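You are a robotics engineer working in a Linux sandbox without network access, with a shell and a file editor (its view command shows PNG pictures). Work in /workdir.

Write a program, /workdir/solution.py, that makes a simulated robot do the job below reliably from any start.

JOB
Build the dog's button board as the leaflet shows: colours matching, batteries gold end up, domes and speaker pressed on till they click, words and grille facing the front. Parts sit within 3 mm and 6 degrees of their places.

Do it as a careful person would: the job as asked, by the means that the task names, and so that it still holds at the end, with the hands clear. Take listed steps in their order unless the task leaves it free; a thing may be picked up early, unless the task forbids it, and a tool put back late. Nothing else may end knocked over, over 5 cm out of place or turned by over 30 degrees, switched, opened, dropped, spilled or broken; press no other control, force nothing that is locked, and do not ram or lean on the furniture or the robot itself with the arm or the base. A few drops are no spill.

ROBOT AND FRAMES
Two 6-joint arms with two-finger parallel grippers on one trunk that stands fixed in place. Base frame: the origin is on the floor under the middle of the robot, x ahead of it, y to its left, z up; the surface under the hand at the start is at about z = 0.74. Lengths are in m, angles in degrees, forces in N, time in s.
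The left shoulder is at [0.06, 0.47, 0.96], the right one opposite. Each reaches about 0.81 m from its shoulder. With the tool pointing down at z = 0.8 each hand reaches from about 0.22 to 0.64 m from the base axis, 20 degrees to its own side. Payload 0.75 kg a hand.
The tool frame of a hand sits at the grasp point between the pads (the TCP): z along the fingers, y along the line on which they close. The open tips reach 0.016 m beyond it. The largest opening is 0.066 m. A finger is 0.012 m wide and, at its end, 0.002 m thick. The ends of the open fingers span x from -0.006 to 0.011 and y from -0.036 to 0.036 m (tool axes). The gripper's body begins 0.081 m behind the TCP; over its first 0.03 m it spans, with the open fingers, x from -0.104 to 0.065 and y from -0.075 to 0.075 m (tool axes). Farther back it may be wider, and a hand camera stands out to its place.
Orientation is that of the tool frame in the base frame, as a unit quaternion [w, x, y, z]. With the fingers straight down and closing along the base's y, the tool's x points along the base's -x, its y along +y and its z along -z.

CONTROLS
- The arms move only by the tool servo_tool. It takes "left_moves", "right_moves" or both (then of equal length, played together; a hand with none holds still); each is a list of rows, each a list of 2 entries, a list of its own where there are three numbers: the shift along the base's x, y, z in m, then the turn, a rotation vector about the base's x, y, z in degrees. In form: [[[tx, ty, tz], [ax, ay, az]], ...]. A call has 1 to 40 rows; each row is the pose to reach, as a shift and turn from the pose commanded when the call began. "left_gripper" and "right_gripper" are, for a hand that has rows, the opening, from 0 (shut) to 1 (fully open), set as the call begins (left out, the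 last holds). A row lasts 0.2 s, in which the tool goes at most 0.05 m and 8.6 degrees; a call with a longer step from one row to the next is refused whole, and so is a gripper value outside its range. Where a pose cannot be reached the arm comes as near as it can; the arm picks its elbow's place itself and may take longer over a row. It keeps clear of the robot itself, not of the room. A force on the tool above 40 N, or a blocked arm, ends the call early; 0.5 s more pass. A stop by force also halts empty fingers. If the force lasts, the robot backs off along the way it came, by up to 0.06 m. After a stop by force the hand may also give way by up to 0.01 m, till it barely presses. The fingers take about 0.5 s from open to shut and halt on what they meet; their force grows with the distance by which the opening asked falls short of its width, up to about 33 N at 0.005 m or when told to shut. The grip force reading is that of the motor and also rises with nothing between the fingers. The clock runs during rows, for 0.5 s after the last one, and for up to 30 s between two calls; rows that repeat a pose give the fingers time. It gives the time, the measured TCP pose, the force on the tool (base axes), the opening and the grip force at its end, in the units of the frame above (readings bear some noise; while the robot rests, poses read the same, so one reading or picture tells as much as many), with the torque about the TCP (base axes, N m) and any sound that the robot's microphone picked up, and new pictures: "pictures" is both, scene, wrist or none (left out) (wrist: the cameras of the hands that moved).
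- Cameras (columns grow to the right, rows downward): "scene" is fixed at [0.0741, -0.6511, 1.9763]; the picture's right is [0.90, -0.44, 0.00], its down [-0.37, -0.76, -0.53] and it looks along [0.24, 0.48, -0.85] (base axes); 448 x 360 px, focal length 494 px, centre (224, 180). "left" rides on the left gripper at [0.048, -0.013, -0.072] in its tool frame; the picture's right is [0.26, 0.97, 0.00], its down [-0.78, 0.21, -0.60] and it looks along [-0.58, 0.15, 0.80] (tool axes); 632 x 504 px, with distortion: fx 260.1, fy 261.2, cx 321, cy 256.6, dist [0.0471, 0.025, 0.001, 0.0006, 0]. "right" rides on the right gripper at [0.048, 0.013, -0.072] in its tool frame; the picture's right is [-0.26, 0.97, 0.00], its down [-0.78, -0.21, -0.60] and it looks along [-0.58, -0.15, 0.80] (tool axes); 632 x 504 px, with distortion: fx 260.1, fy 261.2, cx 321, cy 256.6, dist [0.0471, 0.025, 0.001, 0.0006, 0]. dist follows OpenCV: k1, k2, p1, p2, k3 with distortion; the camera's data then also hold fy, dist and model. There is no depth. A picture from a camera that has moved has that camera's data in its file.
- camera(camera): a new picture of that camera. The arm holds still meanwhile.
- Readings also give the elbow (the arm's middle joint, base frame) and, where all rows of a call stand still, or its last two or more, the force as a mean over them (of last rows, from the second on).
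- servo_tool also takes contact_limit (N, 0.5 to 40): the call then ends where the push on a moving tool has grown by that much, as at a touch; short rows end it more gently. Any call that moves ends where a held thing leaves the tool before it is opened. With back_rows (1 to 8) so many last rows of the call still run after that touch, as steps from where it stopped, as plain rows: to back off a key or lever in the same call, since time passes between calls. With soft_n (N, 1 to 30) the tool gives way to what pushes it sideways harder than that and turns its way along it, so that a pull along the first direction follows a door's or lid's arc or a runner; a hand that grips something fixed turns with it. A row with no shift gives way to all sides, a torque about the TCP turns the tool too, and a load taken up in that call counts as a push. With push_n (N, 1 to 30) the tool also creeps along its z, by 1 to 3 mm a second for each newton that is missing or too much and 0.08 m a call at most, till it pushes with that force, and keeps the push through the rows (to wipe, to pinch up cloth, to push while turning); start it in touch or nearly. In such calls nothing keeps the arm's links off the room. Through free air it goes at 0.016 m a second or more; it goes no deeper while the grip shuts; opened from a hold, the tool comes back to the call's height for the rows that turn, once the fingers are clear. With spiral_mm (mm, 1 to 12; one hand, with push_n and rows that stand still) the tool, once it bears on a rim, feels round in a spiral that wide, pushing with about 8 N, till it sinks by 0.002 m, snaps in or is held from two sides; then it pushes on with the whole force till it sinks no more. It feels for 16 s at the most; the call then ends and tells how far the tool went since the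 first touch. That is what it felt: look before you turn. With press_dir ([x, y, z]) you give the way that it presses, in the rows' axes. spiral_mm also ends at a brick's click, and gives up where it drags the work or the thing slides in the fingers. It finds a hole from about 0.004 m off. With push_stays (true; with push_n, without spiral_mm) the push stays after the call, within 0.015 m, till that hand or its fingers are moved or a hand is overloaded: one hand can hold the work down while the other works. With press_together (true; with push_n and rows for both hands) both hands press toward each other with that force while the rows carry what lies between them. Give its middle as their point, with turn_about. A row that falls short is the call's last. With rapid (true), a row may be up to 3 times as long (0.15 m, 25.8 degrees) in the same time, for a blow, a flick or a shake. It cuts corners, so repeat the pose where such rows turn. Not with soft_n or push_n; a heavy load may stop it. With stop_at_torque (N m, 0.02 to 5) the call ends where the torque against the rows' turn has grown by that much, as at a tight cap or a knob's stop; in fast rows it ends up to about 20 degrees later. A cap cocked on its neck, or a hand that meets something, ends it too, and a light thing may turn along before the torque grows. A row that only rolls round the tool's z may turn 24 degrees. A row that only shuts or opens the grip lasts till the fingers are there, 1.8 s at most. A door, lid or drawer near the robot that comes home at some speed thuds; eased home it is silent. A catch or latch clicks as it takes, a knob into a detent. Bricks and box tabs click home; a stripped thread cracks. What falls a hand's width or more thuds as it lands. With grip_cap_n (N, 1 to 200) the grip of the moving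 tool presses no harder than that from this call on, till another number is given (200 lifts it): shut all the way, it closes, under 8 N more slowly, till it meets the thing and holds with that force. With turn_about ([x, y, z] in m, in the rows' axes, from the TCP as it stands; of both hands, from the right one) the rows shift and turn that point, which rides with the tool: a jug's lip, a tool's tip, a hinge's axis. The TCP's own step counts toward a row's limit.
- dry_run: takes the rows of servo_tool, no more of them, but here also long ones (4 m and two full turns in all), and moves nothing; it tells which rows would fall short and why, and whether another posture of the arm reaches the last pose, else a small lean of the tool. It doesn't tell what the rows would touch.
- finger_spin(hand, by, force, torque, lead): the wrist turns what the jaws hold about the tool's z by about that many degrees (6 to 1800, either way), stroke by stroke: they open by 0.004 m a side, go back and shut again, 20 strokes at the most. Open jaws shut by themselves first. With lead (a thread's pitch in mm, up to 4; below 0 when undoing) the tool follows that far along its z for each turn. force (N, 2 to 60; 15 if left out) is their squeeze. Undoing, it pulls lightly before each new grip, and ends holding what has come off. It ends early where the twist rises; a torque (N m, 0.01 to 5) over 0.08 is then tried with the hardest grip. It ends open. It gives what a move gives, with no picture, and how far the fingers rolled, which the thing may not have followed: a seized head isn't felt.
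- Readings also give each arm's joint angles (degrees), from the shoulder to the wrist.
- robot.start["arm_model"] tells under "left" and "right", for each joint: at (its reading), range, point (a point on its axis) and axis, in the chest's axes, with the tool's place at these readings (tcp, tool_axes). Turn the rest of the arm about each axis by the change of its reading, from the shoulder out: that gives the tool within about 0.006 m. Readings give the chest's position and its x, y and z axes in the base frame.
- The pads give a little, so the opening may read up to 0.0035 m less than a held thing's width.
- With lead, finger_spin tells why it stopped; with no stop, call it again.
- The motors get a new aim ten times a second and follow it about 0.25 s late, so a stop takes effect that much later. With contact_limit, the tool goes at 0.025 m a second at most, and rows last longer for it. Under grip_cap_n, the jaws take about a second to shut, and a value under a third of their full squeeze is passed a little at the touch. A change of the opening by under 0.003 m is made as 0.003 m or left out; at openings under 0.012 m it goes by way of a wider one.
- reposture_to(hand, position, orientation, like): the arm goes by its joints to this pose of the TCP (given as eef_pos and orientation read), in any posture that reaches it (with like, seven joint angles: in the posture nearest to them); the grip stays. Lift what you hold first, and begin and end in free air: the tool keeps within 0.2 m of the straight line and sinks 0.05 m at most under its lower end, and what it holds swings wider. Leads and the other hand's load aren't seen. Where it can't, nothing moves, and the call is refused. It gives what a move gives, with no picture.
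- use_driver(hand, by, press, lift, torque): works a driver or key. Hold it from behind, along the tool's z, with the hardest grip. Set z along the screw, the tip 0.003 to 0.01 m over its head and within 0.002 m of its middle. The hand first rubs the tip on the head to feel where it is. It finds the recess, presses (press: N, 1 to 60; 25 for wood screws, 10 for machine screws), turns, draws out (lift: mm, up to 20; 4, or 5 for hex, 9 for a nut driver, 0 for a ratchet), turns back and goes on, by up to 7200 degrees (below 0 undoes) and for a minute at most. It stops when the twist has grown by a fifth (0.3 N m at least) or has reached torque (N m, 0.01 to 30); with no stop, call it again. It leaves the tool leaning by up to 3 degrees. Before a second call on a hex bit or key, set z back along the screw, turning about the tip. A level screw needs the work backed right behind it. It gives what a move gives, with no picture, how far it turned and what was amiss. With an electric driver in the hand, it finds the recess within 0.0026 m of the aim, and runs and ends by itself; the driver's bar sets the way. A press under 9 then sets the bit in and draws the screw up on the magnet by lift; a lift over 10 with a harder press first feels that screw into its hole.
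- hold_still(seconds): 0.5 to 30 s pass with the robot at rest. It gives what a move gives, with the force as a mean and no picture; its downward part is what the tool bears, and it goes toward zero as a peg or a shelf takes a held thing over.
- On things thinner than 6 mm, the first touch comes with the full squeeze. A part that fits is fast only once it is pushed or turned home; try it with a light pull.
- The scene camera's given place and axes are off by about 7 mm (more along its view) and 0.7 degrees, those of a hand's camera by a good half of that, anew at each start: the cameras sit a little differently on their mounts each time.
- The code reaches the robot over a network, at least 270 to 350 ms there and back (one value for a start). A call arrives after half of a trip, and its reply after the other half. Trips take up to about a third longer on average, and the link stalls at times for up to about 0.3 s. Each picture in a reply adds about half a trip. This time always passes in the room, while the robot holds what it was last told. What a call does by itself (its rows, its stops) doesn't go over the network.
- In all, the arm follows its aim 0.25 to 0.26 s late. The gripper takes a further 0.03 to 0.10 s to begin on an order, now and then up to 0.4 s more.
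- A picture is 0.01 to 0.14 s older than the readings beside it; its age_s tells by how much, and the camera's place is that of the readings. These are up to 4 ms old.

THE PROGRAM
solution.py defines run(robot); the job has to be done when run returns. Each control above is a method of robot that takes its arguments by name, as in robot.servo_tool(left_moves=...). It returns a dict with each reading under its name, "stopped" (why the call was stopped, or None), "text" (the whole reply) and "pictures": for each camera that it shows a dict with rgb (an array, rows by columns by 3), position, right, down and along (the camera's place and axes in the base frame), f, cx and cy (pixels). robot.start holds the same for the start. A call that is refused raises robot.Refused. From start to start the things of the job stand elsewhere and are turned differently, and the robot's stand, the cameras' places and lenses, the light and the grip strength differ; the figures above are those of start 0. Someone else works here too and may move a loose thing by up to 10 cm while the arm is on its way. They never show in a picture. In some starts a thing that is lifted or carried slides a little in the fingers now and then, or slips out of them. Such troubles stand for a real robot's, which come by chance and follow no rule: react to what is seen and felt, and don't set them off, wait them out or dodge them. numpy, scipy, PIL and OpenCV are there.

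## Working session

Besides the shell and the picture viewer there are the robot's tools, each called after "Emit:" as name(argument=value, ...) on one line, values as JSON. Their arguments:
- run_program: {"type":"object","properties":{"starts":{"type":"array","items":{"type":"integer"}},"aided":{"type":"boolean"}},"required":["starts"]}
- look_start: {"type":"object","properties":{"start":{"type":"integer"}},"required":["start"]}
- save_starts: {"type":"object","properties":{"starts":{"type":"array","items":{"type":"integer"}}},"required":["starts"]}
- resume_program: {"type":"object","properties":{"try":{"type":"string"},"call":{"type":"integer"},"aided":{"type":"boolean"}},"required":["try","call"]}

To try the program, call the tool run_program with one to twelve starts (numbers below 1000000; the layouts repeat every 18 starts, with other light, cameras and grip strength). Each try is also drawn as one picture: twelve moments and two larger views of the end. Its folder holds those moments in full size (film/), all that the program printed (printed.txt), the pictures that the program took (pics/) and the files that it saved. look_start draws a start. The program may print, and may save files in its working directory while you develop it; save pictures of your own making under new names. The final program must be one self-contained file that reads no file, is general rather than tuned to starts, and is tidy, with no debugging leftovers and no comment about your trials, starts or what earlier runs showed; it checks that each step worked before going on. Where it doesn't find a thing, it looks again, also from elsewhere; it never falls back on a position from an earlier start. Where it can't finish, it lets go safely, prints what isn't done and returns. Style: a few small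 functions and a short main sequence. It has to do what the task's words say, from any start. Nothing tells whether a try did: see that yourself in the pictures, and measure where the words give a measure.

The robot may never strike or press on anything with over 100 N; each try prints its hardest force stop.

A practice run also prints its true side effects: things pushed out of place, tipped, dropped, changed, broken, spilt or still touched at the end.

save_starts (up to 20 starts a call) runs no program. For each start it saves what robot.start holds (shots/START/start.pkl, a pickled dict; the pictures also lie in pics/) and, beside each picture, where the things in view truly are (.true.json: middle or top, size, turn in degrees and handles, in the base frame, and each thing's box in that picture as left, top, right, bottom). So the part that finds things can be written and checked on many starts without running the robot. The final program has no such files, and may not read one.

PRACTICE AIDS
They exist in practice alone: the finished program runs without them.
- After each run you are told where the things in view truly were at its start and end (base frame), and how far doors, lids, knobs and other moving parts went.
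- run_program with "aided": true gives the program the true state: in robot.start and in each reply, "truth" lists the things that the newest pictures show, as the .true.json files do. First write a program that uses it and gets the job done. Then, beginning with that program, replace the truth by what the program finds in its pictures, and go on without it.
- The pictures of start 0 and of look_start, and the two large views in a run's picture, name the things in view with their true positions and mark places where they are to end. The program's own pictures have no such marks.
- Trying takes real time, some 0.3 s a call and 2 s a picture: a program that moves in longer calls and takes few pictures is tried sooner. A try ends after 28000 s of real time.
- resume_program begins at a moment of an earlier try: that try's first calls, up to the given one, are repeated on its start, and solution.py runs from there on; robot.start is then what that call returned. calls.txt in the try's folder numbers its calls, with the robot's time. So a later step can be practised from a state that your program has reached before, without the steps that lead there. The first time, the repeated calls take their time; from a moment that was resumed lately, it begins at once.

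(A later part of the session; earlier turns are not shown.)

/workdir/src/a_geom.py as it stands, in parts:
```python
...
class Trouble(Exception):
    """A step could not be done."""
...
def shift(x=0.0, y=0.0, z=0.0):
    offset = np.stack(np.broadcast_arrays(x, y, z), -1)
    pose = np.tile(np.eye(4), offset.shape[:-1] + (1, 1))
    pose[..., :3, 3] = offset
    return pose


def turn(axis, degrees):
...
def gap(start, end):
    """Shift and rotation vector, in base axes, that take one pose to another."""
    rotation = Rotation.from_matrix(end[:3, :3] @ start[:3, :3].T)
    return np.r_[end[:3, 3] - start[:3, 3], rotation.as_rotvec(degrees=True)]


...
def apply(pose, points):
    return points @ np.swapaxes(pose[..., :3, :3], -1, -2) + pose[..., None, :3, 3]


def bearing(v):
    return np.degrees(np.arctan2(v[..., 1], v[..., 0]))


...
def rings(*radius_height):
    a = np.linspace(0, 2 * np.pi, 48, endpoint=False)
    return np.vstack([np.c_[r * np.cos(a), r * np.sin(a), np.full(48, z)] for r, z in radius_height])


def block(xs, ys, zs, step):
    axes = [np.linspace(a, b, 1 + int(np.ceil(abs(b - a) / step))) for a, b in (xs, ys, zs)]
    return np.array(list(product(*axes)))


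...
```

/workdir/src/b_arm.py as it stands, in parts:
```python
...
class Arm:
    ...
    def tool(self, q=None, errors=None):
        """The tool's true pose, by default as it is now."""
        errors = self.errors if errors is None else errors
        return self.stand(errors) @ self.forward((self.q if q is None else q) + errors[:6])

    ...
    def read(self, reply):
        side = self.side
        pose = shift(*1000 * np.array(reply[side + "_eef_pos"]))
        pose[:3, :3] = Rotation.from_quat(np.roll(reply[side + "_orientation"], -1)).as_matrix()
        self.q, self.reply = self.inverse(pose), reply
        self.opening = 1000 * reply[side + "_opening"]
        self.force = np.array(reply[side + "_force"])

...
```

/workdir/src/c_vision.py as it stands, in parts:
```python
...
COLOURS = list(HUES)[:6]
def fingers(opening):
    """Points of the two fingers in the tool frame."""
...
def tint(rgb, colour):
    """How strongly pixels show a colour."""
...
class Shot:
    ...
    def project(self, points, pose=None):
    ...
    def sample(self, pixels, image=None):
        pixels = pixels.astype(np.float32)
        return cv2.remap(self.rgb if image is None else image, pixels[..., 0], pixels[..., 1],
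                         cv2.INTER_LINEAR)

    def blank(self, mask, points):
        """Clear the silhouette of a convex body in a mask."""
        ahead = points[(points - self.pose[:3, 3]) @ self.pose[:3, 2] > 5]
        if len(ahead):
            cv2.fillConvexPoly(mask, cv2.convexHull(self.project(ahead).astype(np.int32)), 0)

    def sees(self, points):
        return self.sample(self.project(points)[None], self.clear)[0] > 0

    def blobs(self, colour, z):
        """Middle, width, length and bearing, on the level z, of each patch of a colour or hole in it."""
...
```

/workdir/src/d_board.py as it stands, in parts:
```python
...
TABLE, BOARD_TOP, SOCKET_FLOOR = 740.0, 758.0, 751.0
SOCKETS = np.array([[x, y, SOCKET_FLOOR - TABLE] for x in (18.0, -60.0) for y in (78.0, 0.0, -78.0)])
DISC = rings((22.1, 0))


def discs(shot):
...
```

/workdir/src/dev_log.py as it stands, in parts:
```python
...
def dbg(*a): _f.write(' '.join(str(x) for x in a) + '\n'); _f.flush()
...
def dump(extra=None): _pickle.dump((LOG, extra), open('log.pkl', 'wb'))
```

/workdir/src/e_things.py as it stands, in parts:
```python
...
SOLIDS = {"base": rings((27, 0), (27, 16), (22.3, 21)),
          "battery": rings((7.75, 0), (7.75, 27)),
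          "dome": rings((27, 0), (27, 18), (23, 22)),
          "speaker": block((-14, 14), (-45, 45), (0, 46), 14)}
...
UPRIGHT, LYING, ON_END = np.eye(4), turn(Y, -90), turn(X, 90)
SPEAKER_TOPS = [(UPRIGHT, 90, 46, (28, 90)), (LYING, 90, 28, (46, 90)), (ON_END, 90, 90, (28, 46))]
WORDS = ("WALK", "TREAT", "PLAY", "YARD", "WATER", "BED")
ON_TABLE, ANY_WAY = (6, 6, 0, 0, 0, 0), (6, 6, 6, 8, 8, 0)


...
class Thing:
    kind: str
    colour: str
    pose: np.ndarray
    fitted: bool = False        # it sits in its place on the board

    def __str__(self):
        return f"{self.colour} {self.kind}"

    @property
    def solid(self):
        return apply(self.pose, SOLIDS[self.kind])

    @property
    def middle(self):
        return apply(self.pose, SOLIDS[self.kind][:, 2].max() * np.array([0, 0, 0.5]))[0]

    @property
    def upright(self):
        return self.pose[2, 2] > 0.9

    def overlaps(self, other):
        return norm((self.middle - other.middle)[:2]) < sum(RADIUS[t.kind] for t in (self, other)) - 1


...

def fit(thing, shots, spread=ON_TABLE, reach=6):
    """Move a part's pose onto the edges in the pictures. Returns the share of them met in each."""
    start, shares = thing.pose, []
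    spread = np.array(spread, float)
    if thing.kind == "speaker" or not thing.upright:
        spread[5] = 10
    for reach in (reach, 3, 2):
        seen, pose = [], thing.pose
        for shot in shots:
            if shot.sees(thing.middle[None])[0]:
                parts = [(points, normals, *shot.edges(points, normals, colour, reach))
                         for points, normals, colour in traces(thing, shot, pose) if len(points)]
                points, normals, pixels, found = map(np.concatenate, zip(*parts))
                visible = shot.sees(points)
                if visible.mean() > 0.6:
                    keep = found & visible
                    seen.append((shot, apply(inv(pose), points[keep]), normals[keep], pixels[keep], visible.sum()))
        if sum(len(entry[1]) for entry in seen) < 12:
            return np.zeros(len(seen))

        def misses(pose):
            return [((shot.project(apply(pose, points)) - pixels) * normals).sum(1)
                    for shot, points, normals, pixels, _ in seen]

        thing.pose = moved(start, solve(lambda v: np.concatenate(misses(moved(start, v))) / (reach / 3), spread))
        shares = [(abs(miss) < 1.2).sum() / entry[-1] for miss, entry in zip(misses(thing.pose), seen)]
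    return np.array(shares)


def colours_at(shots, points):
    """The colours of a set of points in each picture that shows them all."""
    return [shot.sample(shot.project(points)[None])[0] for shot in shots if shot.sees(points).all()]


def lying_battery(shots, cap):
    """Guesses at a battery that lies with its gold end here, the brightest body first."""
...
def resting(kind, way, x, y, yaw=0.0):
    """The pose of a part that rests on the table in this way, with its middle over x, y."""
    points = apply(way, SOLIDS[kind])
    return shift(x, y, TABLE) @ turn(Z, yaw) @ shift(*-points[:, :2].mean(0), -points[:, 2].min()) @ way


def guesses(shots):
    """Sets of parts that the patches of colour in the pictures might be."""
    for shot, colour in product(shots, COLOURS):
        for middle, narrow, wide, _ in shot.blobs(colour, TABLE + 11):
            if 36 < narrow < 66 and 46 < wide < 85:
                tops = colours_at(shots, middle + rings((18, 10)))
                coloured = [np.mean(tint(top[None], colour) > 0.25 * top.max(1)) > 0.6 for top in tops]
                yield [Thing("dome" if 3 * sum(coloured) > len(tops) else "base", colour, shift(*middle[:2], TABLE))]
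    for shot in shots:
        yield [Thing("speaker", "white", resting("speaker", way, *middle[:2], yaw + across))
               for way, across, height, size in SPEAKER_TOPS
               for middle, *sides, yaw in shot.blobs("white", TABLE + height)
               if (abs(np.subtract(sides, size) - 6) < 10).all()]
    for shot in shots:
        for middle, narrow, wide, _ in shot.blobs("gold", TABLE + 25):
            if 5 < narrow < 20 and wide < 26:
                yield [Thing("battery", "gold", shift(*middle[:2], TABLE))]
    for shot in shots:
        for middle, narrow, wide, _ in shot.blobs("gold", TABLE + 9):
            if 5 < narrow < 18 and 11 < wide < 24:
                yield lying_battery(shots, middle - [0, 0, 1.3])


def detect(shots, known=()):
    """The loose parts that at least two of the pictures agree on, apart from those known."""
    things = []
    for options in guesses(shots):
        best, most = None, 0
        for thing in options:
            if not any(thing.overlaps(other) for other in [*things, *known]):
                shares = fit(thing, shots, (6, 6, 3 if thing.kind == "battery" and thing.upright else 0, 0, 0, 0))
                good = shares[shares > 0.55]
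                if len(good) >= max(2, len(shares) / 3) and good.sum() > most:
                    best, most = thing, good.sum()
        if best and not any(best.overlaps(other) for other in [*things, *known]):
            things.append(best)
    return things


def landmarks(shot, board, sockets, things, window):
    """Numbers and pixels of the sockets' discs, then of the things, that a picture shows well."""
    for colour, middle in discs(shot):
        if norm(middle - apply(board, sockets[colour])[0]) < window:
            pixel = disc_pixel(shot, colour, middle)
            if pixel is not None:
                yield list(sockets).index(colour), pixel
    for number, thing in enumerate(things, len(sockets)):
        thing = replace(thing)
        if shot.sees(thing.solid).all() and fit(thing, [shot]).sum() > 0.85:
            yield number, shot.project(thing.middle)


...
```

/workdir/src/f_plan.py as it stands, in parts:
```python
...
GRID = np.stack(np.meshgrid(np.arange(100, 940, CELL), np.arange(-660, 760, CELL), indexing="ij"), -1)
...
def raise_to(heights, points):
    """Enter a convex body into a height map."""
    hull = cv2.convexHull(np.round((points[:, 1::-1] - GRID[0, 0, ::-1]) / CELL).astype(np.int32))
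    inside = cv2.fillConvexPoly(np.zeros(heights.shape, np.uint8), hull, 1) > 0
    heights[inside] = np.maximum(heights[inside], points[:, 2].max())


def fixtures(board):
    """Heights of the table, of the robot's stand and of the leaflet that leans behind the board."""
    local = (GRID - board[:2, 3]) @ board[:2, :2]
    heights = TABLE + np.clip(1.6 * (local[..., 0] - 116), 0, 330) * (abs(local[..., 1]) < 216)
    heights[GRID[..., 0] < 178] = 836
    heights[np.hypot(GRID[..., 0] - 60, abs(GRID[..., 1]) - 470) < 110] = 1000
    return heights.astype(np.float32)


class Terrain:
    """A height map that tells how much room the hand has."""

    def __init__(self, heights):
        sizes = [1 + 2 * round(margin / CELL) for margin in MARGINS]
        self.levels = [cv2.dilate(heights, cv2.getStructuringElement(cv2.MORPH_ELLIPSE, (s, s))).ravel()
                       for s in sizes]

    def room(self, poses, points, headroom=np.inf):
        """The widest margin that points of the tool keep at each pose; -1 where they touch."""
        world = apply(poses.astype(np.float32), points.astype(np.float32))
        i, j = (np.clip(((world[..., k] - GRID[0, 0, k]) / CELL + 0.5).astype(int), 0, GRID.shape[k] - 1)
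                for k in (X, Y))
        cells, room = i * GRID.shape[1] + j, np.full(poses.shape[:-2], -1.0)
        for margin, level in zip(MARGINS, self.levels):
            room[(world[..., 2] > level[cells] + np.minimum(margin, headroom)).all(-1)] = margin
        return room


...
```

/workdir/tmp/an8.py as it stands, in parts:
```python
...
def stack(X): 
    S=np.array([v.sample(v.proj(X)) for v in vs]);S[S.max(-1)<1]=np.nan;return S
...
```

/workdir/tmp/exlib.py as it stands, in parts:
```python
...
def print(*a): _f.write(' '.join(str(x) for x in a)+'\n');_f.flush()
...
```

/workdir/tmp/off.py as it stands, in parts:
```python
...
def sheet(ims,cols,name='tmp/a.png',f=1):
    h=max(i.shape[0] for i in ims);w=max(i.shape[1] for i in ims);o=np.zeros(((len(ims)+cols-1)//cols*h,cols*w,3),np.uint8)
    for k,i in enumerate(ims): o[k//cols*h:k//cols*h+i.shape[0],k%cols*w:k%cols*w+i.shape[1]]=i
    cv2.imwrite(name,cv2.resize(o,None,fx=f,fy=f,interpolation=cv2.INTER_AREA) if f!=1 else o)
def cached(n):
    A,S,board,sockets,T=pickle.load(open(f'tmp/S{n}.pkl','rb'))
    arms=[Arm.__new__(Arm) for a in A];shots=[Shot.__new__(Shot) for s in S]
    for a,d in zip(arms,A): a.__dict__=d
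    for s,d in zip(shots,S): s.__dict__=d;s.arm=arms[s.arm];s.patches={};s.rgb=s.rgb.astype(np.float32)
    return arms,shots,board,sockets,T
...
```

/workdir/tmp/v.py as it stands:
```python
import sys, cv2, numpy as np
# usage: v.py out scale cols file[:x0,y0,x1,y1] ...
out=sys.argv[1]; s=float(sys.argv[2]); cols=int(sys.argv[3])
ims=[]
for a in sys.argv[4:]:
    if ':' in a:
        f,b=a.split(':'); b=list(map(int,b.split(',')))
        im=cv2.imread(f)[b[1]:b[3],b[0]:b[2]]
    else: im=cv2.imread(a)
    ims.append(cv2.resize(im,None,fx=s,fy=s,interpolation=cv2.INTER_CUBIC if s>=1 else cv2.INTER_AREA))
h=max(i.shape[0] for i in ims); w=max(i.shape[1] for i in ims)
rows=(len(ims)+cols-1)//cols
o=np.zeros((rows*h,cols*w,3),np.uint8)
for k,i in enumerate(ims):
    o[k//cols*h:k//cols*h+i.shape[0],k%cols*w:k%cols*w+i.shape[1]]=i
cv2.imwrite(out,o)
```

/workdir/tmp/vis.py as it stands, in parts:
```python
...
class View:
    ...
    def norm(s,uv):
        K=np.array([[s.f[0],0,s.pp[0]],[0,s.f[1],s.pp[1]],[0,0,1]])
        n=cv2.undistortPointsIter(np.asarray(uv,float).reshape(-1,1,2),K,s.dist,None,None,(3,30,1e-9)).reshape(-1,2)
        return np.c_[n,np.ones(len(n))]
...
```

View /workdir/tmp/a.png

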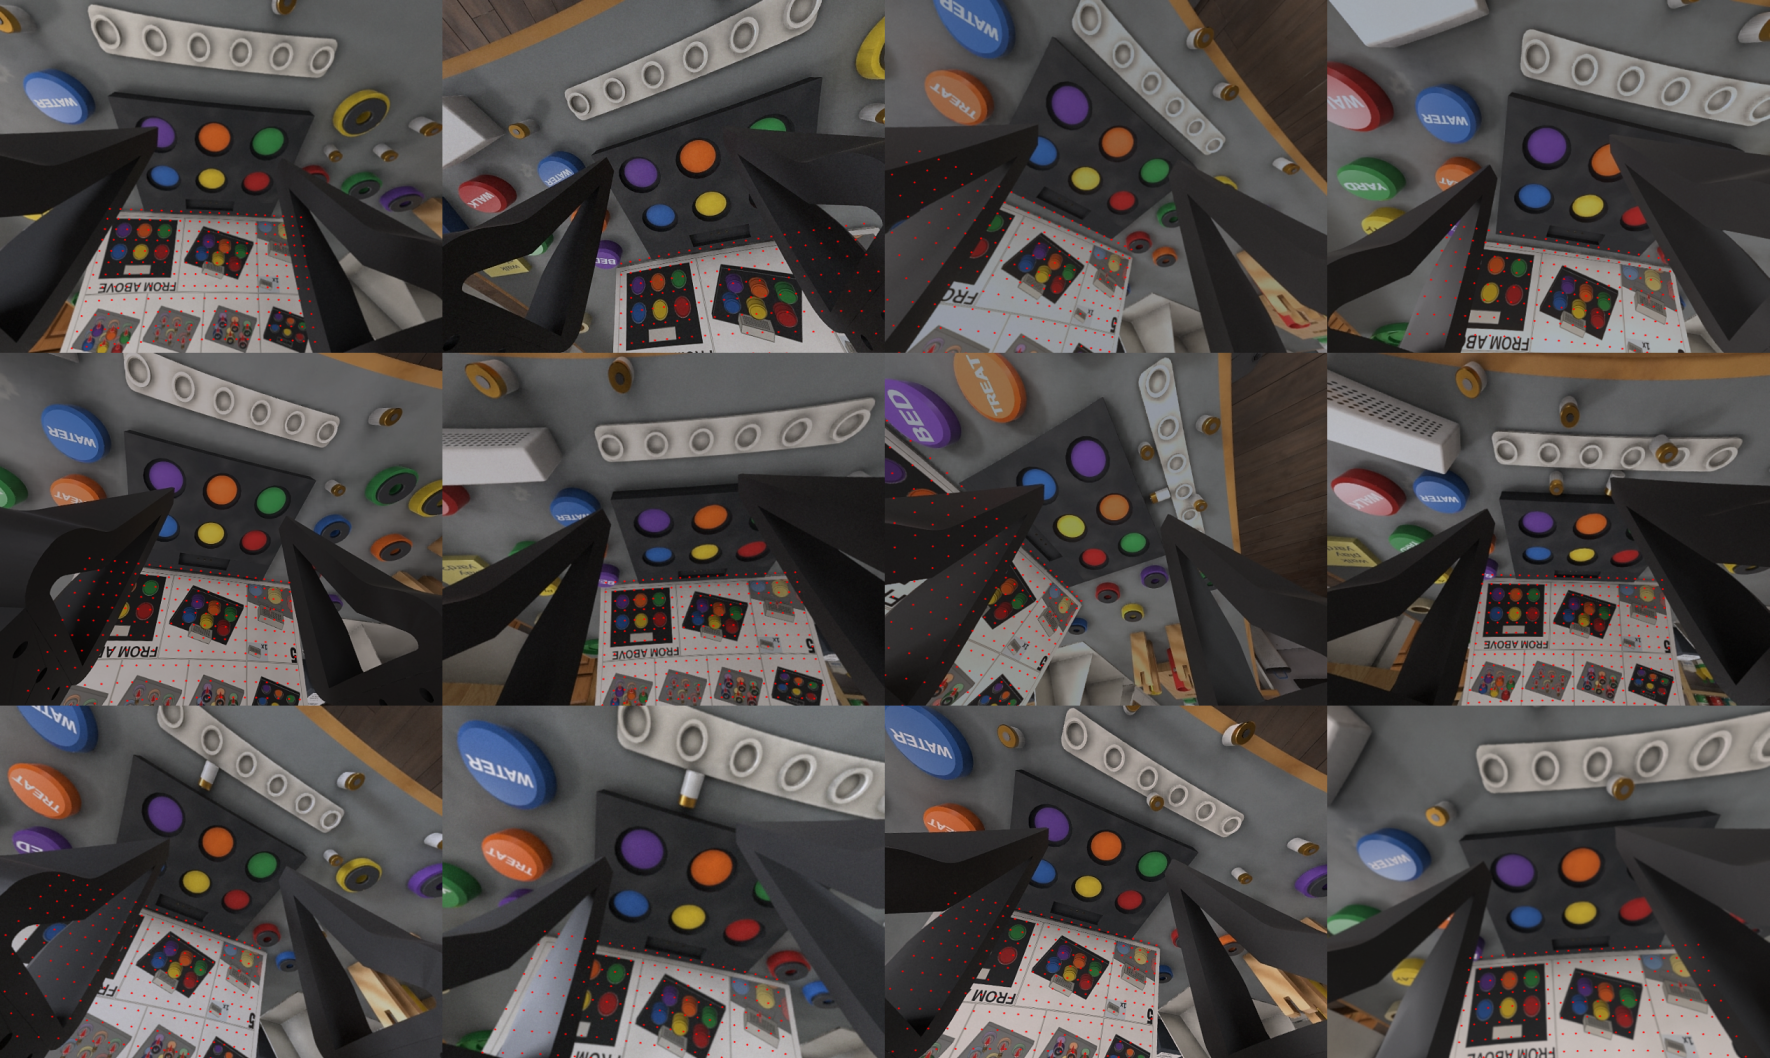

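```bash
cd /workdir && python3 - <<'E'
p='src/d_board.py';s=open(p).read()
s=s.replace('''DISC = rings((22.1, 0))
''','''DISC = rings((22.1, 0))
LEAFLET = apply(shift(122) @ turn(Y, 32), block((0, 0), (-200, 200), (0, 290), 20))
''')
open(p,'w').write(s)
E
cat > tmp/t8.py <<'E'
exec(open('tmp/off.py').read())
for n in map(int,sys.argv[1:]):
    arms,shots,board,sockets,T=cached(n)
    for s in shots: s.blank(s.clear,apply(board,LEAFLET))
    tb=np.array([t['centre'] for t in T if t['name']=='button board'][0])*1000
    t0=time.time();th=detect(shots);print(n,[sum(t.kind==k for t in th) for k in SOLIDS],'time',round(time.time()-t0,1))
    pickle.dump([t.__dict__ for t in th],open(f'tmp/T{n}.pkl','wb'))
    for t in th:
        m=t.middle;c=[np.array(x['centre'])*1000-tb*[1,1,0]+board[:3,3]*[1,1,0] for x in T if t.kind in x['name']]
        d=min((m-x for x in c),key=norm) if c else None
        if t.kind in('battery','speaker'):print('  ',str(t).ljust(14),m.round(),'err',d if d is not None and norm(d)<20 else '-',(fit(t,shots,(3,3,3*(t.kind=='battery'),0,0,0),3)*10).astype(int),'' if t.upright else bearing(t.pose[:3,2]))
E
export OMP_NUM_THREADS=1; (python3 tmp/t8.py 0 2 4 7 > tmp/o1.txt & python3 tmp/t8.py 10 12 13 > tmp/o2.txt; wait); cat tmp/o1.txt tmp/o2.txt
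```

```text
0 [6, 6, 6, 1] time 30.8
   white speaker  [ 345. -274.  754.] err - [4 6 6] 10.527021836583977
   gold battery   [465. 170. 753.] err [-0.7  0.2  0.2] [ 9 10  8  9  2  9  8 10 10  9  8 10  8  7  8  9] 
   gold battery   [459. 244. 753.] err [-0.7  0.1  0.2] [ 9  9  7  9  8 10  9 10  8  8 10  9  9  9] 
   gold battery   [418. 263. 753.] err [-0.7 -0.5  0.1] [ 9  9 10  9 10  8  9  9  9] 
   gold battery   [ 361. -191.  753.] err [ 0.  -0.5  0.1] [9 9 4 8 6 9 9 9 9] 
   gold battery   [318.  45. 753.] err [-0.4 -0.8  0.4] [ 9 10 10  9  9  5  7  9 10] 
   gold battery   [337. 264. 753.] err [-0.8  0.3 -0.3] [10  9  8] 
2 [6, 6, 6, 1] time 21.1
   white speaker  [ 338. -109.  754.] err - [6 6 7 8 8] 28.411961607351362
   gold battery   [549. 432. 753.] err [-2.6  1.7 -0.1] [ 7  7  8  8  9 10  9  8  7  8] 
   gold battery   [307. 316. 753.] err [-2.4 -0.3 -0.4] [7 9 5] 
   gold battery   [305. 146. 753.] err [-0.5 -1.3  0.3] [7 6 6 7 9 8 9 5 9 8] 
   gold battery   [296.  78. 753.] err [ 0.6 -1.6  0.3] [ 6  7  8  6 10  7  6  6  7  8  8] 
   gold battery   [ 373. -198.  753.] err [ 3.  -0.7  0.4] [ 9  8  3  8 10  9] 
   gold battery   [ 315. -239.  754.] err [ 3.4 -1.7  0.9] [7 9 6] 
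4 [6, 6, 6, 1] time 25.4
   white speaker  [ 406. -114.  763.] err - [9 7 5 8 8] 
   gold battery   [614. 399. 753.] err [-4.   1.7  0.4] [ 8  7  8 10 10  9  5 10  7  8] 
   gold battery   [464. 256. 753.] err [-2.1 -1.5  0.4] [9 9 8 3 9 8 9 9 8 9 9 8] 
   gold battery   [378. 258. 752.] err [-2.4 -1.4 -0.7] [ 9  4  9  8 10  9 10] 
   gold battery   [356.   8. 754.] err [ 1.2 -3.   0.6] [ 6  3  7  5  9  7  7  9 10  8] 
   gold battery   [359. -81. 753.] err [ 2.5 -2.9  0.3] [6 9 7 9 9 8] 
   gold battery   [ 359. -173.  753.] err [ 3.8 -2.7  0.3] [7 7] 
7 [6, 6, 6, 0] time 25.6
   gold battery   [390.  81. 753.] err [-0.3  0.7  0.4] [ 9 10  9 10  7 10  9  8  8  9  8] 
   gold battery   [346. 181. 757.] err [0.1 0.9 0. ] [ 9  8  9  9  9 10  8  8  8  9 10] 
   gold battery   [320.  88. 753.] err [-0.3  1.   0.2] [ 8  8  8  9  8  9  3 10 10  9] 
   gold battery   [372. 320. 753.] err [ 1.   0.7 -0.5] [8 9 9 9 9 9 9 7 7] 
   gold battery   [304.  12. 753.] err [-0.7  1.1  0.4] [ 6  7  7  4 10  8  8] 
   gold battery   [392. 151. 748.] err [-0.5  0.9 -0.3] [7 9 7 9 7 6 4 7 7 7] -2.8221821149550297
10 [6, 6, 6, 1] time 26.1
   white speaker  [ 338. -192.  763.] err - [9 8 8 5] 
   gold battery   [529. 287. 753.] err [ 2.7 -0.2  0.1] [ 9  9  7 10  8  8  8 10  9  8] 
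   gold battery   [479. 269. 753.] err [2.8 0.8 0.2] [10  9  8  8  9  9  9  9  9] 
   gold battery   [400. 189. 753.] err [1.8 1.4 0.4] [10  9  7 10  6 10 10  6  8  6  7  8  8] 
   gold battery   [322. 131. 753.] err [1.  1.6 0.4] [10  8  9  9  9  5  9  9] 
   gold battery   [324. 291. 753.] err [2.2 2.2 0.2] [9 9 8] 
   gold battery   [392. -18. 748.] err [-0.2  0.9 -0.3] [7 7 7 8 7 6 6 7 9 7 6 6] -0.8801220545919869
12 [6, 6, 6, 2] time 23.8
   white speaker  [375. 104. 763.] err - [2 1 2 5 5 1 5] 
   white speaker  [341. -76. 763.] err - [8 9] 
   gold battery   [505. 350. 753.] err [ 0.6 -0.2  0.2] [8 5 7 8 8 7 8 8 9 5 5 6 6 5] 
   gold battery   [387.  61. 753.] err [0.  0.8 0.4] [ 9 10  8  9  7  7  9  9  9  7  8  8] 
   gold battery   [381. 312. 753.] err [0.7 1.  0.1] [9 9 9 8 9 8 9 7 7 8] 
   gold battery   [406. 441. 757.] err [  3.3 -11.    3.5] [0 0 0 0 1 7 7 7 2] 
   gold battery   [301.   6. 754.] err [-0.4  1.1  1.1] [7 7 3 8 9 8] 
   gold battery   [322.  94. 748.] err [-0.6  0.6 -0.3] [7 7 9 7 9 7 6 8] -179.47225118683352
13 [5, 6, 7, 1] time 24.7
   white speaker  [ 342. -167.  754.] err - [10 10  9] 34.51907372800244
   gold battery   [423. 259. 753.] err [-1.1 -1.5  0.2] [ 9  9  9  9  9  8  9 10  8  7] 
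   gold battery   [392. -89. 753.] err [ 0.8 -1.1 -0.1] [8 9 9 7 8 6 8 9 6 8] 
   gold battery   [358. 293. 753.] err [-1.7 -2.   0.3] [ 9 10  9] 
   gold battery   [382.  74. 757.] err [-0.2 -0.8  0.1] [10  9  9 10 10  8  8  8  9 10] 
   gold battery   [301. 118. 753.] err [-0.2 -1.4  0.5] [6 6 7 8 7 6 7] 
   gold battery   [320.   9. 754.] err [-0.1 -1.1  0.6] [ 8  8  5  8  9  7  5 10  8  8] 
```

```bash
cd /workdir && cat > tmp/t14.py <<'E'
exec(open('tmp/off.py').read())
arms,shots,board,sockets,T=cached(0)
s=shots[3];ims=[]
for o in (0,20,40,66):
    m=np.ones((504,632),np.uint8)
    for f in fingers(o): s.blank(m,apply(s.arm.tool(s.q),f))
    print(o,m.mean());ims.append(cv2.cvtColor(m*200,cv2.COLOR_GRAY2BGR))
sheet(ims,4,f=.4)
E
python3 tmp/t14.py
```

```text
0 0.510721192485433
20 0.531893585493269
40 0.5749196302993771
66 0.6413093982318666
```

```bash
cd /workdir && python3 - <<'E'
p='src/e_things.py';s=open(p).read()
a=s.index('def guesses');b=s.index('def landmarks')
s=s[:a]+'''def guesses(shots):
    """Parts that the patches of colour in the pictures might be."""
    for shot, colour in product(shots, COLOURS):
        for middle, narrow, wide, _ in shot.blobs(colour, TABLE + 11):
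            if 36 < narrow < 66 and 46 < wide < 85:
                yield from (Thing(kind, colour, shift(*middle[:2], TABLE)) for kind in ("dome", "base"))
    for shot, (way, height, size) in product(shots, SPEAKER_TOPS):
        for middle, *sides, yaw in shot.blobs("white", TABLE + height):
            if (abs(np.subtract(sides, size) - 6) < 10).all():
                yield Thing("speaker", "white", resting("speaker", way, *middle[:2], yaw + 90))
    for shot in shots:
        for middle, narrow, wide, _ in shot.blobs("gold", TABLE + 25):
            if 5 < narrow < 20 and wide < 26:
                yield Thing("battery", "gold", shift(*middle[:2], TABLE))
    for shot in shots:
        for middle, narrow, wide, _ in shot.blobs("gold", TABLE + 9):
            if 5 < narrow < 18 and 11 < wide < 24:
                yield from lying_battery(shots, middle - [0, 0, 1.3])


def top_matches(thing, shots):
    """Whether the top is as it should be: a dome's has its colour, a base's has not."""
    tops = colours_at(shots, apply(thing.pose, rings((17, 21))))
    coloured = [np.mean(tint(top[None], thing.colour) > 0.25 * top.max(1)) > 0.6 for top in tops]
    return thing.kind not in ("base", "dome") or (3 * sum(coloured) > len(tops)) == (thing.kind == "dome")


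def detect(shots, known=()):
    """The loose parts that at least two of the pictures agree on, apart from those known."""
    found, sure = [], list(known)
    for thing in guesses(shots):
        if not any(thing.overlaps(other) for other in sure):
            near = sorted((shot for shot in shots if shot.sees(thing.middle[None])[0]),
                          key=lambda shot: norm(shot.pose[:3, 3] - thing.middle))[:9]
            shares = fit(thing, near, thing.freedom)
            if (shares > 0.55).sum() >= max(2, len(shares) / 2) and top_matches(thing, near):
                found.append((shares.sum() / (len(shares) + 1), thing))
                sure += [thing] * bool(found[-1][0] > 0.62)
    things = list(known)
    for _, thing in sorted(found, key=lambda entry: -entry[0]):
        alike = sum(str(other) == str(thing) for other in things)
        if alike < (6 if thing.kind == "battery" else 1) and not any(map(thing.overlaps, things)):
            things.append(thing)
    return things[len(known):]


def lettering(word):
    """A rough picture of a word, cut to its letters."""
    ink = cv2.putText(np.zeros((100, 400), np.uint8), word, (20, 75), cv2.FONT_HERSHEY_SIMPLEX, 2, 255, 9)
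    x, y, width, height = cv2.boundingRect(ink)
    return ink[y:y + height, x:x + width].astype(np.float32)


def read_word(dome, shots):
    """Turn a dome's pose to suit the word on its top. Returns whether that could be read."""
    face = block((22, -22), (22, -22), (22, 22), 0.4)
    inside, inks = norm(face[:, :2], axis=1) < 21.5, []
    for shot in shots:
        eye = apply(inv(dome.pose), shot.pose[:3, 3])[0] - [0, 0, 22]
        if eye[2] > 0.35 * norm(eye) and shot.sees(apply(dome.pose, rings((19, 22)))).all():
            rgb = shot.sample(shot.project(apply(dome.pose, face))[None])[0]
            inks.append(norm(rgb - np.median(rgb[inside], axis=0), axis=1) * inside * eye[2] / (eye @ eye))
    if not inks:
        return False
    ink = np.sum(inks, axis=0).reshape(111, 111).astype(np.float32)
    ink = np.clip(3 * ink / np.percentile(ink, 97) - 1, 0, 1)

    def turned(angle):
        return cv2.warpAffine(ink, cv2.getRotationMatrix2D((55, 55), -float(angle), 1), ink.shape)

    angle = max(np.arange(-90, 90, 0.5), key=lambda a: (np.diff(turned(a).sum(1)) ** 2).sum())
    level = turned(angle)
    rows = level.sum(1) > 0.25 * level.sum(1).max()
    word = level[rows][:, slice(*np.flatnonzero(level[rows].sum(0) > 2)[[0, -1]])]
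    pattern = cv2.resize(lettering(WORDS[dome.colour]), word.shape[::-1], interpolation=cv2.INTER_AREA)
    ahead, reverse = (np.corrcoef(cv2.GaussianBlur(w, (0, 0), 1.5).ravel(), pattern.ravel())[0, 1]
                      for w in (word, word[::-1, ::-1].copy()))
    if max(ahead, reverse) < 0.3:
        return False
    dome.pose = dome.pose @ turn(Z, angle + 180 * (reverse > ahead))
    dome.dbg = (ahead, reverse, level)
    return True


'''+s[b:]
s=s.replace('''WORDS = ("WALK", "TREAT", "PLAY", "YARD", "WATER", "BED")''','''WORDS = dict(zip(COLOURS, ("WALK", "TREAT", "PLAY", "YARD", "WATER", "BED")))''')
s=s.replace('[(UPRIGHT, 90, 46, (28, 90)), (LYING, 90, 28, (46, 90)), (ON_END, 90, 90, (28, 46))]','[(UPRIGHT, 46, (28, 90)), (LYING, 28, (46, 90)), (ON_END, 90, (28, 46))]')
s=s.replace('''    def overlaps(self, other):''','''    @property
    def freedom(self):
        """How far a guess at its pose on the table may be off; a battery may stand on the tray."""
        standing = self.kind != "speaker" and self.upright
        return 6, 6, 3 * (standing and self.kind == "battery"), 0, 0, 10 * (not standing)

    def overlaps(self, other):''')
s=s.replace('''    spread = np.array(spread, float)
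    if thing.kind == "speaker" or not thing.upright:
        spread[5] = 10
''','')
s=s.replace("def fit(thing, shots, spread=ON_TABLE, reach=6):","def fit(thing, shots, spread, reach=6):")
s=s.replace("fit(thing, [shot]).sum() > 0.85","fit(thing, [shot], (6, 6, 0, 0, 0, 0)).sum() > 0.85")
s=s.replace('''ON_TABLE, ANY_WAY = (6, 6, 0, 0, 0, 0), (6, 6, 6, 8, 8, 0)
''','')
s=s.replace('''        if sum(len(entry[1]) for entry in seen) < 12:''','''        if sum(len(entry[1]) for entry in seen) < max(12, 0.3 * sum(entry[-1] for entry in seen)):''')
open(p,'w').write(s)
E
cat > tmp/t8.py <<'E'
exec(open('tmp/off.py').read())
ims=[]
for n in map(int,sys.argv[1:]):
    arms,shots,board,sockets,T=cached(n)
    for s in shots: s.blank(s.clear,apply(board,LEAFLET))
    tb=np.array([t['centre'] for t in T if t['name']=='button board'][0])*1000
    t0=time.time();th=detect(shots);print(n,[sum(t.kind==k for t in th) for k in SOLIDS],'time',round(time.time()-t0,1))
    for t in th:
        m=t.middle;c=[(np.array(x['centre'])*1000-tb*[1,1,0]+board[:3,3]*[1,1,0],x) for x in T if t.kind in x['name'] and (t.kind=='battery' or t.colour in x['name'])]
        d,x=min(((m-p,x) for p,x in c),key=lambda e:norm(e[0])) if c else (None,None)
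        if t.kind=='speaker' or d is not None and norm(d)>6:print('  ',str(t).ljust(14),m.round(),'err',d,(fit(t,shots,t.freedom,3)*10).astype(int),'' if t.upright else bearing(t.pose[:3,2]))
        if t.kind=='dome':
            ok=read_word(t,shots);print('   ',t,ok,round(bearing(t.pose[:3,0]),1),x and [v+90 for k,v in x.items() if 'yaw' in k or 'turn' in k],np.array(t.dbg[:2]).round(2)*100 if ok else '')
            if ok: ims.append(cv2.cvtColor((t.dbg[2]*255).astype(np.uint8),cv2.COLOR_GRAY2BGR));del t.dbg
    pickle.dump([t.__dict__ for t in th],open(f'tmp/T{n}.pkl','wb'))
sheet(ims,12,f'tmp/w{n}.png')
E
export OMP_NUM_THREADS=1; (python3 tmp/t8.py 0 2 4 7 > tmp/o1.txt & python3 tmp/t8.py 10 12 13 > tmp/o2.txt; wait); cat tmp/o1.txt tmp/o2.txt
```

```text
0 [6, 6, 6, 1] time 15.2
    yellow dome True -24.5 [-25.0] [68. -9.]
    purple dome True -24.0 None [84. 34.]
    green dome True 22.5 None [ 75. -22.]
    orange dome True -15.0 None [69. 16.]
    blue dome True 11.5 [11.0] [73.  3.]
    red dome True 12.0 [12.0] [72.  7.]
   white speaker  [ 345. -274.  754.] err None [4 6 6] 10.522554067785748
2 [6, 6, 5, 1] time 12.2
    orange dome True -10.5 None [70. 15.]
    green dome True 12.5 [12.0] [ 74. -18.]
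    yellow dome True -13.5 [-14.0] [62. -7.]
    red dome True 20.5 [20.0] [61. 12.]
    blue dome True 10.5 [10.0] [70.  4.]
   white speaker  [ 338. -109.  754.] err None [6 6 7 8 8] 28.40959217973478
4 [6, 6, 6, 1] time 12.2
    yellow dome True -18.5 [-19.0] [60. -7.]
    green dome True 17.0 [16.0] [ 73. -20.]
    orange dome True -14.5 None [71. 15.]
    purple dome True -24.5 None [86. 35.]
    blue dome True 0.0 [-1.0] [64.  6.]
    red dome True 40.0 [39.0] [62.  9.]
   white speaker  [ 406. -114.  763.] err None [9 7 5 8 8] 
7 [6, 6, 6, 0] time 13.9
    green dome True 37.0 None [ 71. -18.]
    orange dome True -17.5 None [72. 17.]
    yellow dome True -43.0 [-43.0] [50. -2.]
    blue dome True 1.0 [1.0] [63.  3.]
    red dome True 27.0 [27.0] [62. 10.]
    purple dome True -25.5 None [81. 39.]
10 [6, 6, 6, 1] time 13.7
    yellow dome True -32.5 [-31.0] [44. -1.]
    purple dome True -3.5 None [79. 30.]
    green dome True 33.0 [34.0] [58. -7.]
    blue dome True 0.0 [0.0] [65.  7.]
    orange dome True -25.5 [-25.0] [64. 16.]
    red dome True -2.5 [-2.0] [69. 12.]
   white speaker  [ 338. -192.  763.] err None [9 8 8 5] 
12 [6, 6, 6, 1] time 10.5
    yellow dome True -47.5 [-47.0] [58. -7.]
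    red dome True 9.0 [9.0] [65. 12.]
    purple dome True -25.5 None [84. 37.]
    blue dome True -1.5 [-2.0] [65.  6.]
    orange dome True -15.5 None [68. 16.]
    green dome True 13.5 [14.0] [ 63. -13.]
   white speaker  [341. -76. 763.] err None [8 9] 
13 [6, 6, 6, 1] time 12.3
    yellow dome True -21.0 [-21.0] [48. -1.]
    orange dome True -14.5 None [64. 14.]
    blue dome True 11.0 [11.0] [68.  6.]
    purple dome True -24.5 None [83. 34.]
    green dome True 15.5 None [ 63. -12.]
    red dome True 34.0 [34.0] [62. 10.]
   white speaker  [ 342. -167.  754.] err None [10 10  9] 34.51912780143088
```

```bash
cd /workdir && cat > tmp/t15.py <<'E'
exec(open('tmp/off.py').read())
ims=[]
for n in (0,2,4,7,10,12,13,1,17):
    arms,shots,board,sockets,T=cached(n)
    g=np.stack(np.meshgrid(np.arange(300,-320,-2.),np.arange(520,-500,-2.),indexing='ij'),-1)
    P=apply(board,np.concatenate([g,np.zeros(g.shape[:2]+(1,))],-1))
    st=[]
    for s in shots:
        px=s.project(P);c=s.sample(px);ok=s.sample(px,s.clear)>0
        d=P-s.pose[:3,3];ok&=(-d[...,2]/norm(d,axis=-1)>0.6)
        c[~ok]=np.nan;st.append(c)
    import warnings;warnings.simplefilter('ignore')
    m=np.nanmedian(np.array(st),0);im=np.clip(np.nan_to_num(m)*110,0,255).astype(np.uint8)[:,:,::-1].copy()
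    cv2.line(im,(160,89),(360,89),(0,0,255),1);cv2.putText(im,str(n),(5,20),0,.7,(0,255,255),2)
    ims.append(im)
sheet(ims,3,f=1.25)
E
python3 tmp/t15.py
```

```text
(no output)
```

View /workdir/tmp/a.png

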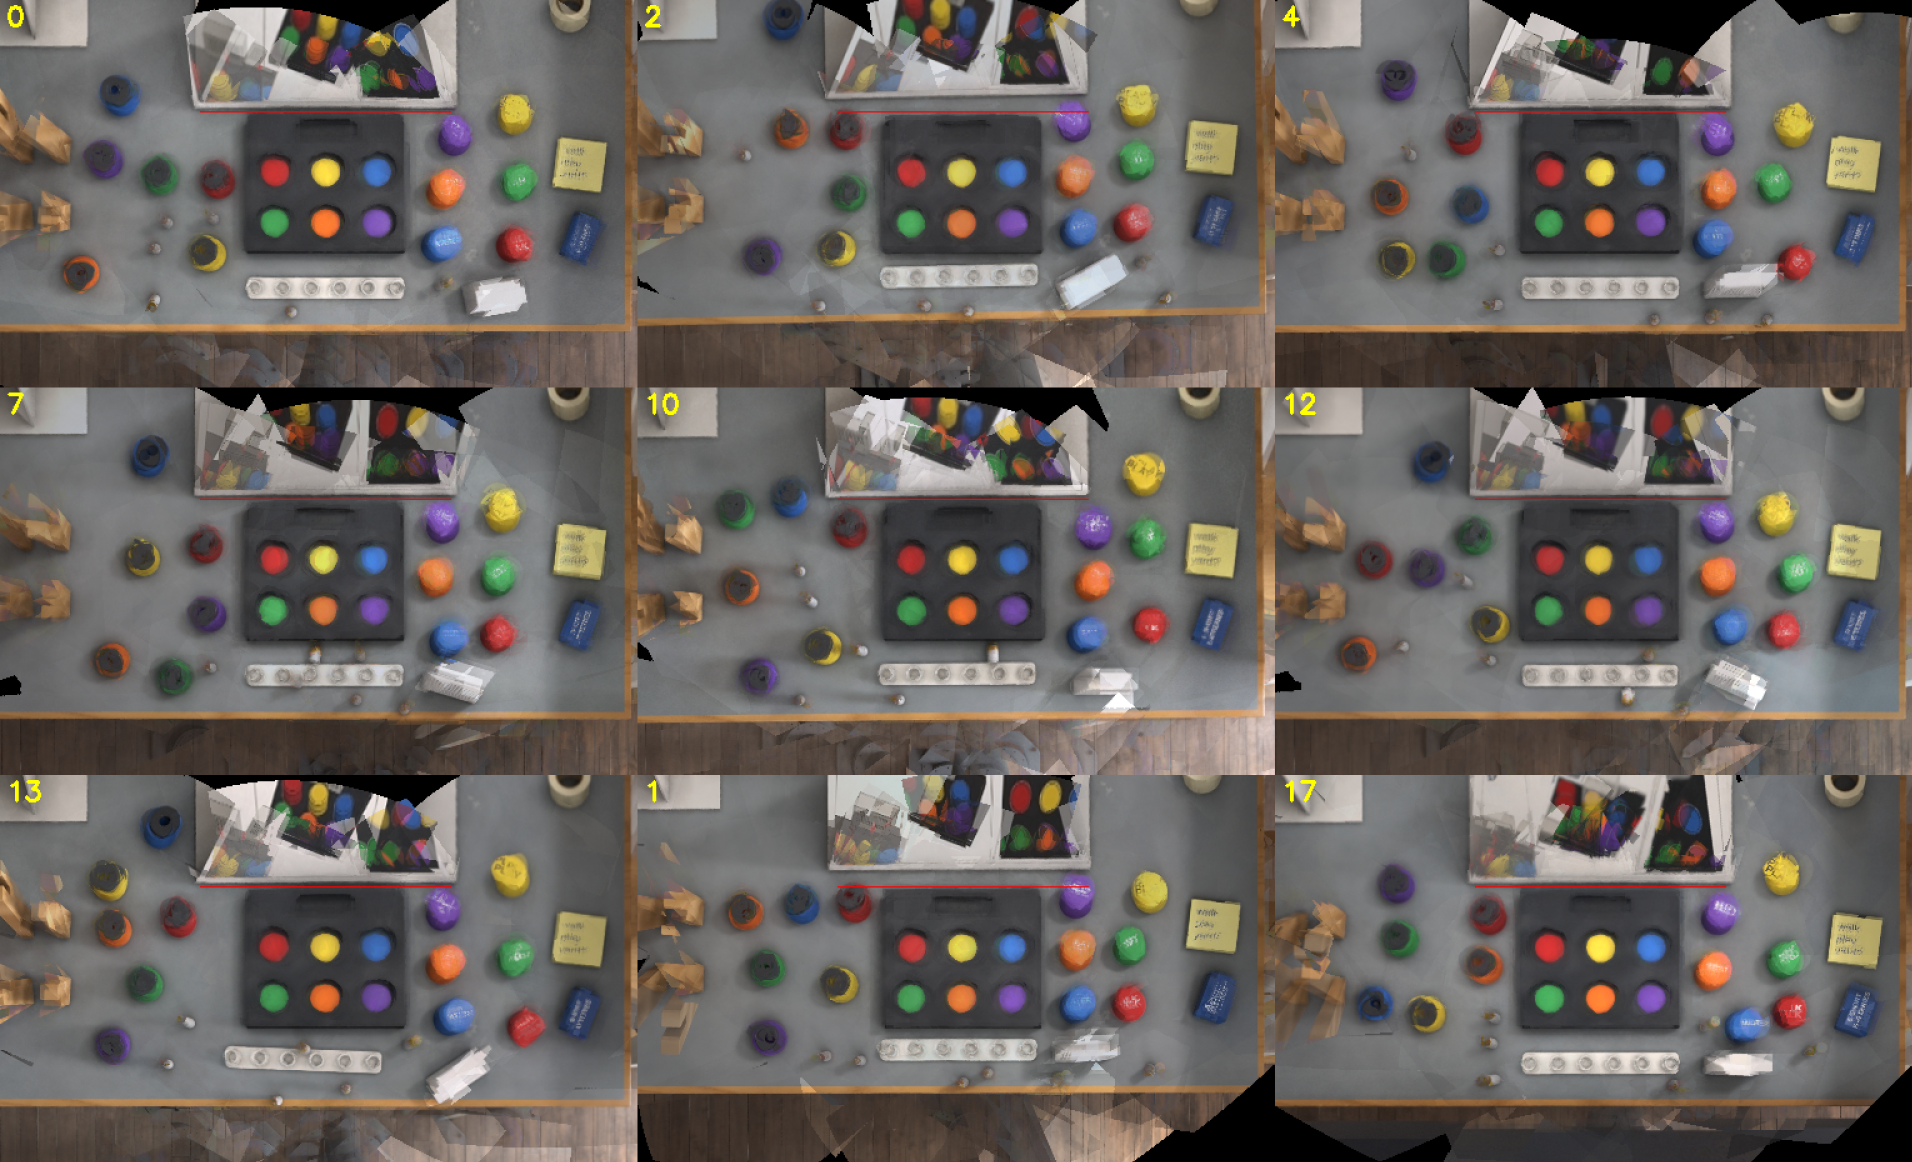

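```bash
cd /workdir && python3 - <<'E'
p='src/f_plan.py';s=open(p).read()
a=s.index('def fixtures');b=s.index('class Terrain')
s=s[:a]+'''def fixtures(board, leaflet):
    """Heights of the table, the robot's stand, the board and the leaflet that leans behind it."""
    local = (GRID - leaflet[:2, 3]) @ leaflet[:2, :2]
    heights = TABLE + np.clip(1.6 * (local[..., 0] + 5), 0, 330) * (abs(local[..., 1]) < 212)
    heights[GRID[..., 0] < 178] = 836
    heights[np.hypot(GRID[..., 0] - 60, abs(GRID[..., 1]) - 470) < 110] = 1000
    raise_to(heights, apply(board, BOARD))
    return heights


def votes(shots, masks, points):
    """For each point, the share of the pictures of it that have it in their mask; NaN if unseen."""
    total = np.zeros((len(points), 2))
    rows = np.resize(points, (len(points) // 1000 + 1, 1000, 3)).astype(np.float32)
    for shot, mask in zip(shots, masks):
        image = np.dstack([mask * shot.clear, shot.clear]).astype(np.uint8)
        total += shot.sample(shot.project(rows), image).reshape(-1, 2)[:len(points)]
    return total[:, 0] / np.where(total[:, 1] > 0, total[:, 1], np.nan)


def find_leaflet(shots, board):
    """The pose of the leaflet's foot, from its white edge behind the board."""
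    masks = [tint(shot.rgb, "white") > 1.2 for shot in shots]
    xs, ys = np.arange(106, 240), np.arange(-300, 301, 4)
    white = votes(shots, masks, apply(board, np.array(list(product(xs, ys, [0]))))) > 0.5
    white = white.reshape(len(xs), len(ys))
    fronts = np.where(white.any(0), xs[white.argmax(0)], np.nan)
    left, right = (np.nanmedian(fronts[abs(ys - y) < 70]) for y in (100, -100))
    along = ys[abs(fronts - np.interp(ys, (-300, 300), (2 * right - left, 2 * left - right))) < 8]
    if len(along) < 60:
        raise Trouble("the leaflet was not found")
    middle = np.percentile(along, (2, 98)).mean()
    return board @ shift((left + right) / 2, middle) @ turn(Z, np.degrees((right - left) / 200))


def find_clutter(shots, board, things):
    """Where the table is bare, and the heights of what stands on it besides the parts."""
    greys, colours = [], []
    for shot in shots:
        light, coloured = shot.rgb.max(-1), np.ptp(shot.rgb, axis=-1) > 0.27 * shot.rgb.max(-1)
        odd, coloured = np.uint8(coloured | (light < 0.6) | (light > 1.35)), np.uint8(coloured)
        for thing in things:
            for mask in (odd, coloured):
                shot.blank(mask, 1.15 * (thing.solid - thing.middle) + thing.middle)
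        shot.blank(coloured, apply(board, BOARD))
        greys.append(1 - odd)
        colours.append(coloured)
    cells = np.c_[GRID.reshape(-1, 2), np.full(GRID[..., 0].size, TABLE)]
    bare = votes(shots, greys, cells) > 0.45
    across, along = apply(inv(board), cells)[:, :2].T
    edge = next(x for x in range(-150, -400, -4) if bare[(abs(across - x) < 2) & (abs(along) < 300)].mean() < 0.3)
    bare &= across > edge
    solid, heights = ~bare & (across > edge + 8), cells[:, 2].copy()
    heights[solid] += 7
    for height in range(12, 130, 12):
        solid[solid] = ~(votes(shots, colours, cells[solid] + [0, 0, height]) < 0.7)
        heights[solid] = TABLE + height + 12
    return bare.reshape(GRID.shape[:2]), heights.reshape(GRID.shape[:2])


'''+s[b:]
s=s.replace("cv2.dilate(heights, ","cv2.dilate(np.float32(heights), ")
open(p,'w').write(s)
p='src/d_board.py';s=open(p).read()
s=s.replace('''LEAFLET = apply(shift(122) @ turn(Y, 32), block((0, 0), (-200, 200), (0, 290), 20))''','''BOARD = block((-105, 105), (-125, 125), (0, BOARD_TOP - TABLE), 125)
LEAFLET = apply(turn(Y, 32), block((0, 0), (-200, 200), (0, 290), 20))''')
open(p,'w').write(s)
E
cat > tmp/t16.py <<'E'
exec(open('tmp/off.py').read())
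ims=[]
for n in map(int,sys.argv[1:]):
    arms,shots,board,sockets,T=cached(n);t0=time.time()
    leaf=find_leaflet(shots,board);print(n,gap(np.eye(4),inv(board)@leaf),time.time()-t0)
    for s in shots: s.blank(s.clear,apply(leaf,LEAFLET))
    th=detect(shots);t0=time.time()
    for t in th:
        if t.kind=='dome': read_word(t,shots);t.__dict__.pop('dbg',0)
    bare,H=find_clutter(shots,board,th);print([sum(t.kind==k for t in th) for k in SOLIDS],time.time()-t0)
    pickle.dump(([t.__dict__ for t in th],leaf,bare,H),open(f'tmp/W{n}.pkl','wb'))
    H=np.maximum(H,fixtures(board,leaf))
    im=cv2.applyColorMap(np.clip((H-740)*2.2+30,0,255).astype(np.uint8),cv2.COLORMAP_JET);im[bare&(H==740)]=128
    for t in th: cv2.polylines(im,[cv2.convexHull(((t.solid[:,1::-1]-GRID[0,0,::-1])/2).astype(np.int32))],True,(255,255,255))
    ims.append(im[::-1,::-1].copy())
sheet(ims,2,f'tmp/h{n}.png')
E
export OMP_NUM_THREADS=1; (python3 tmp/t16.py 0 2 4 7 > tmp/o1.txt & python3 tmp/t16.py 10 12 13 1 > tmp/o2.txt; wait); cat tmp/o1.txt tmp/o2.txt; python3 tmp/v.py tmp/a.png 1 1 tmp/h7.png tmp/h1.png
```

```text
0 [131. -10.   0.   0.   0.   0.] 0.48734378814697266
[6, 6, 6, 1] 3.9754908084869385
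2 [150.5 -12.3   0.    0.    0.    0.9] 0.47792911529541016
[6, 6, 6, 1] 3.6349239349365234
4 [133. -26.   0.   0.   0.   0.] 0.4453160762786865
[6, 6, 6, 1] 3.7604644298553467
7 [134.  -24.    0.    0.    0.   -0.6] 0.45665526390075684
[6, 6, 6, 0] 3.782557487487793
10 [130.5  10.    0.    0.    0.    0.3] 0.4882204532623291
[6, 6, 6, 1] 3.7807998657226562
12 [134.  -40.    0.    0.    0.    0.6] 0.47578978538513184
[6, 6, 6, 1] 3.745896339416504
13 [132.    6.6   0.    0.    0.   -0. ] 0.4633209705352783
[6, 6, 6, 1] 3.7848029136657715
1 [151.5  14.    0.    0.    0.    0.3] 0.4325113296508789
[6, 6, 6, 1] 3.434309482574463
```

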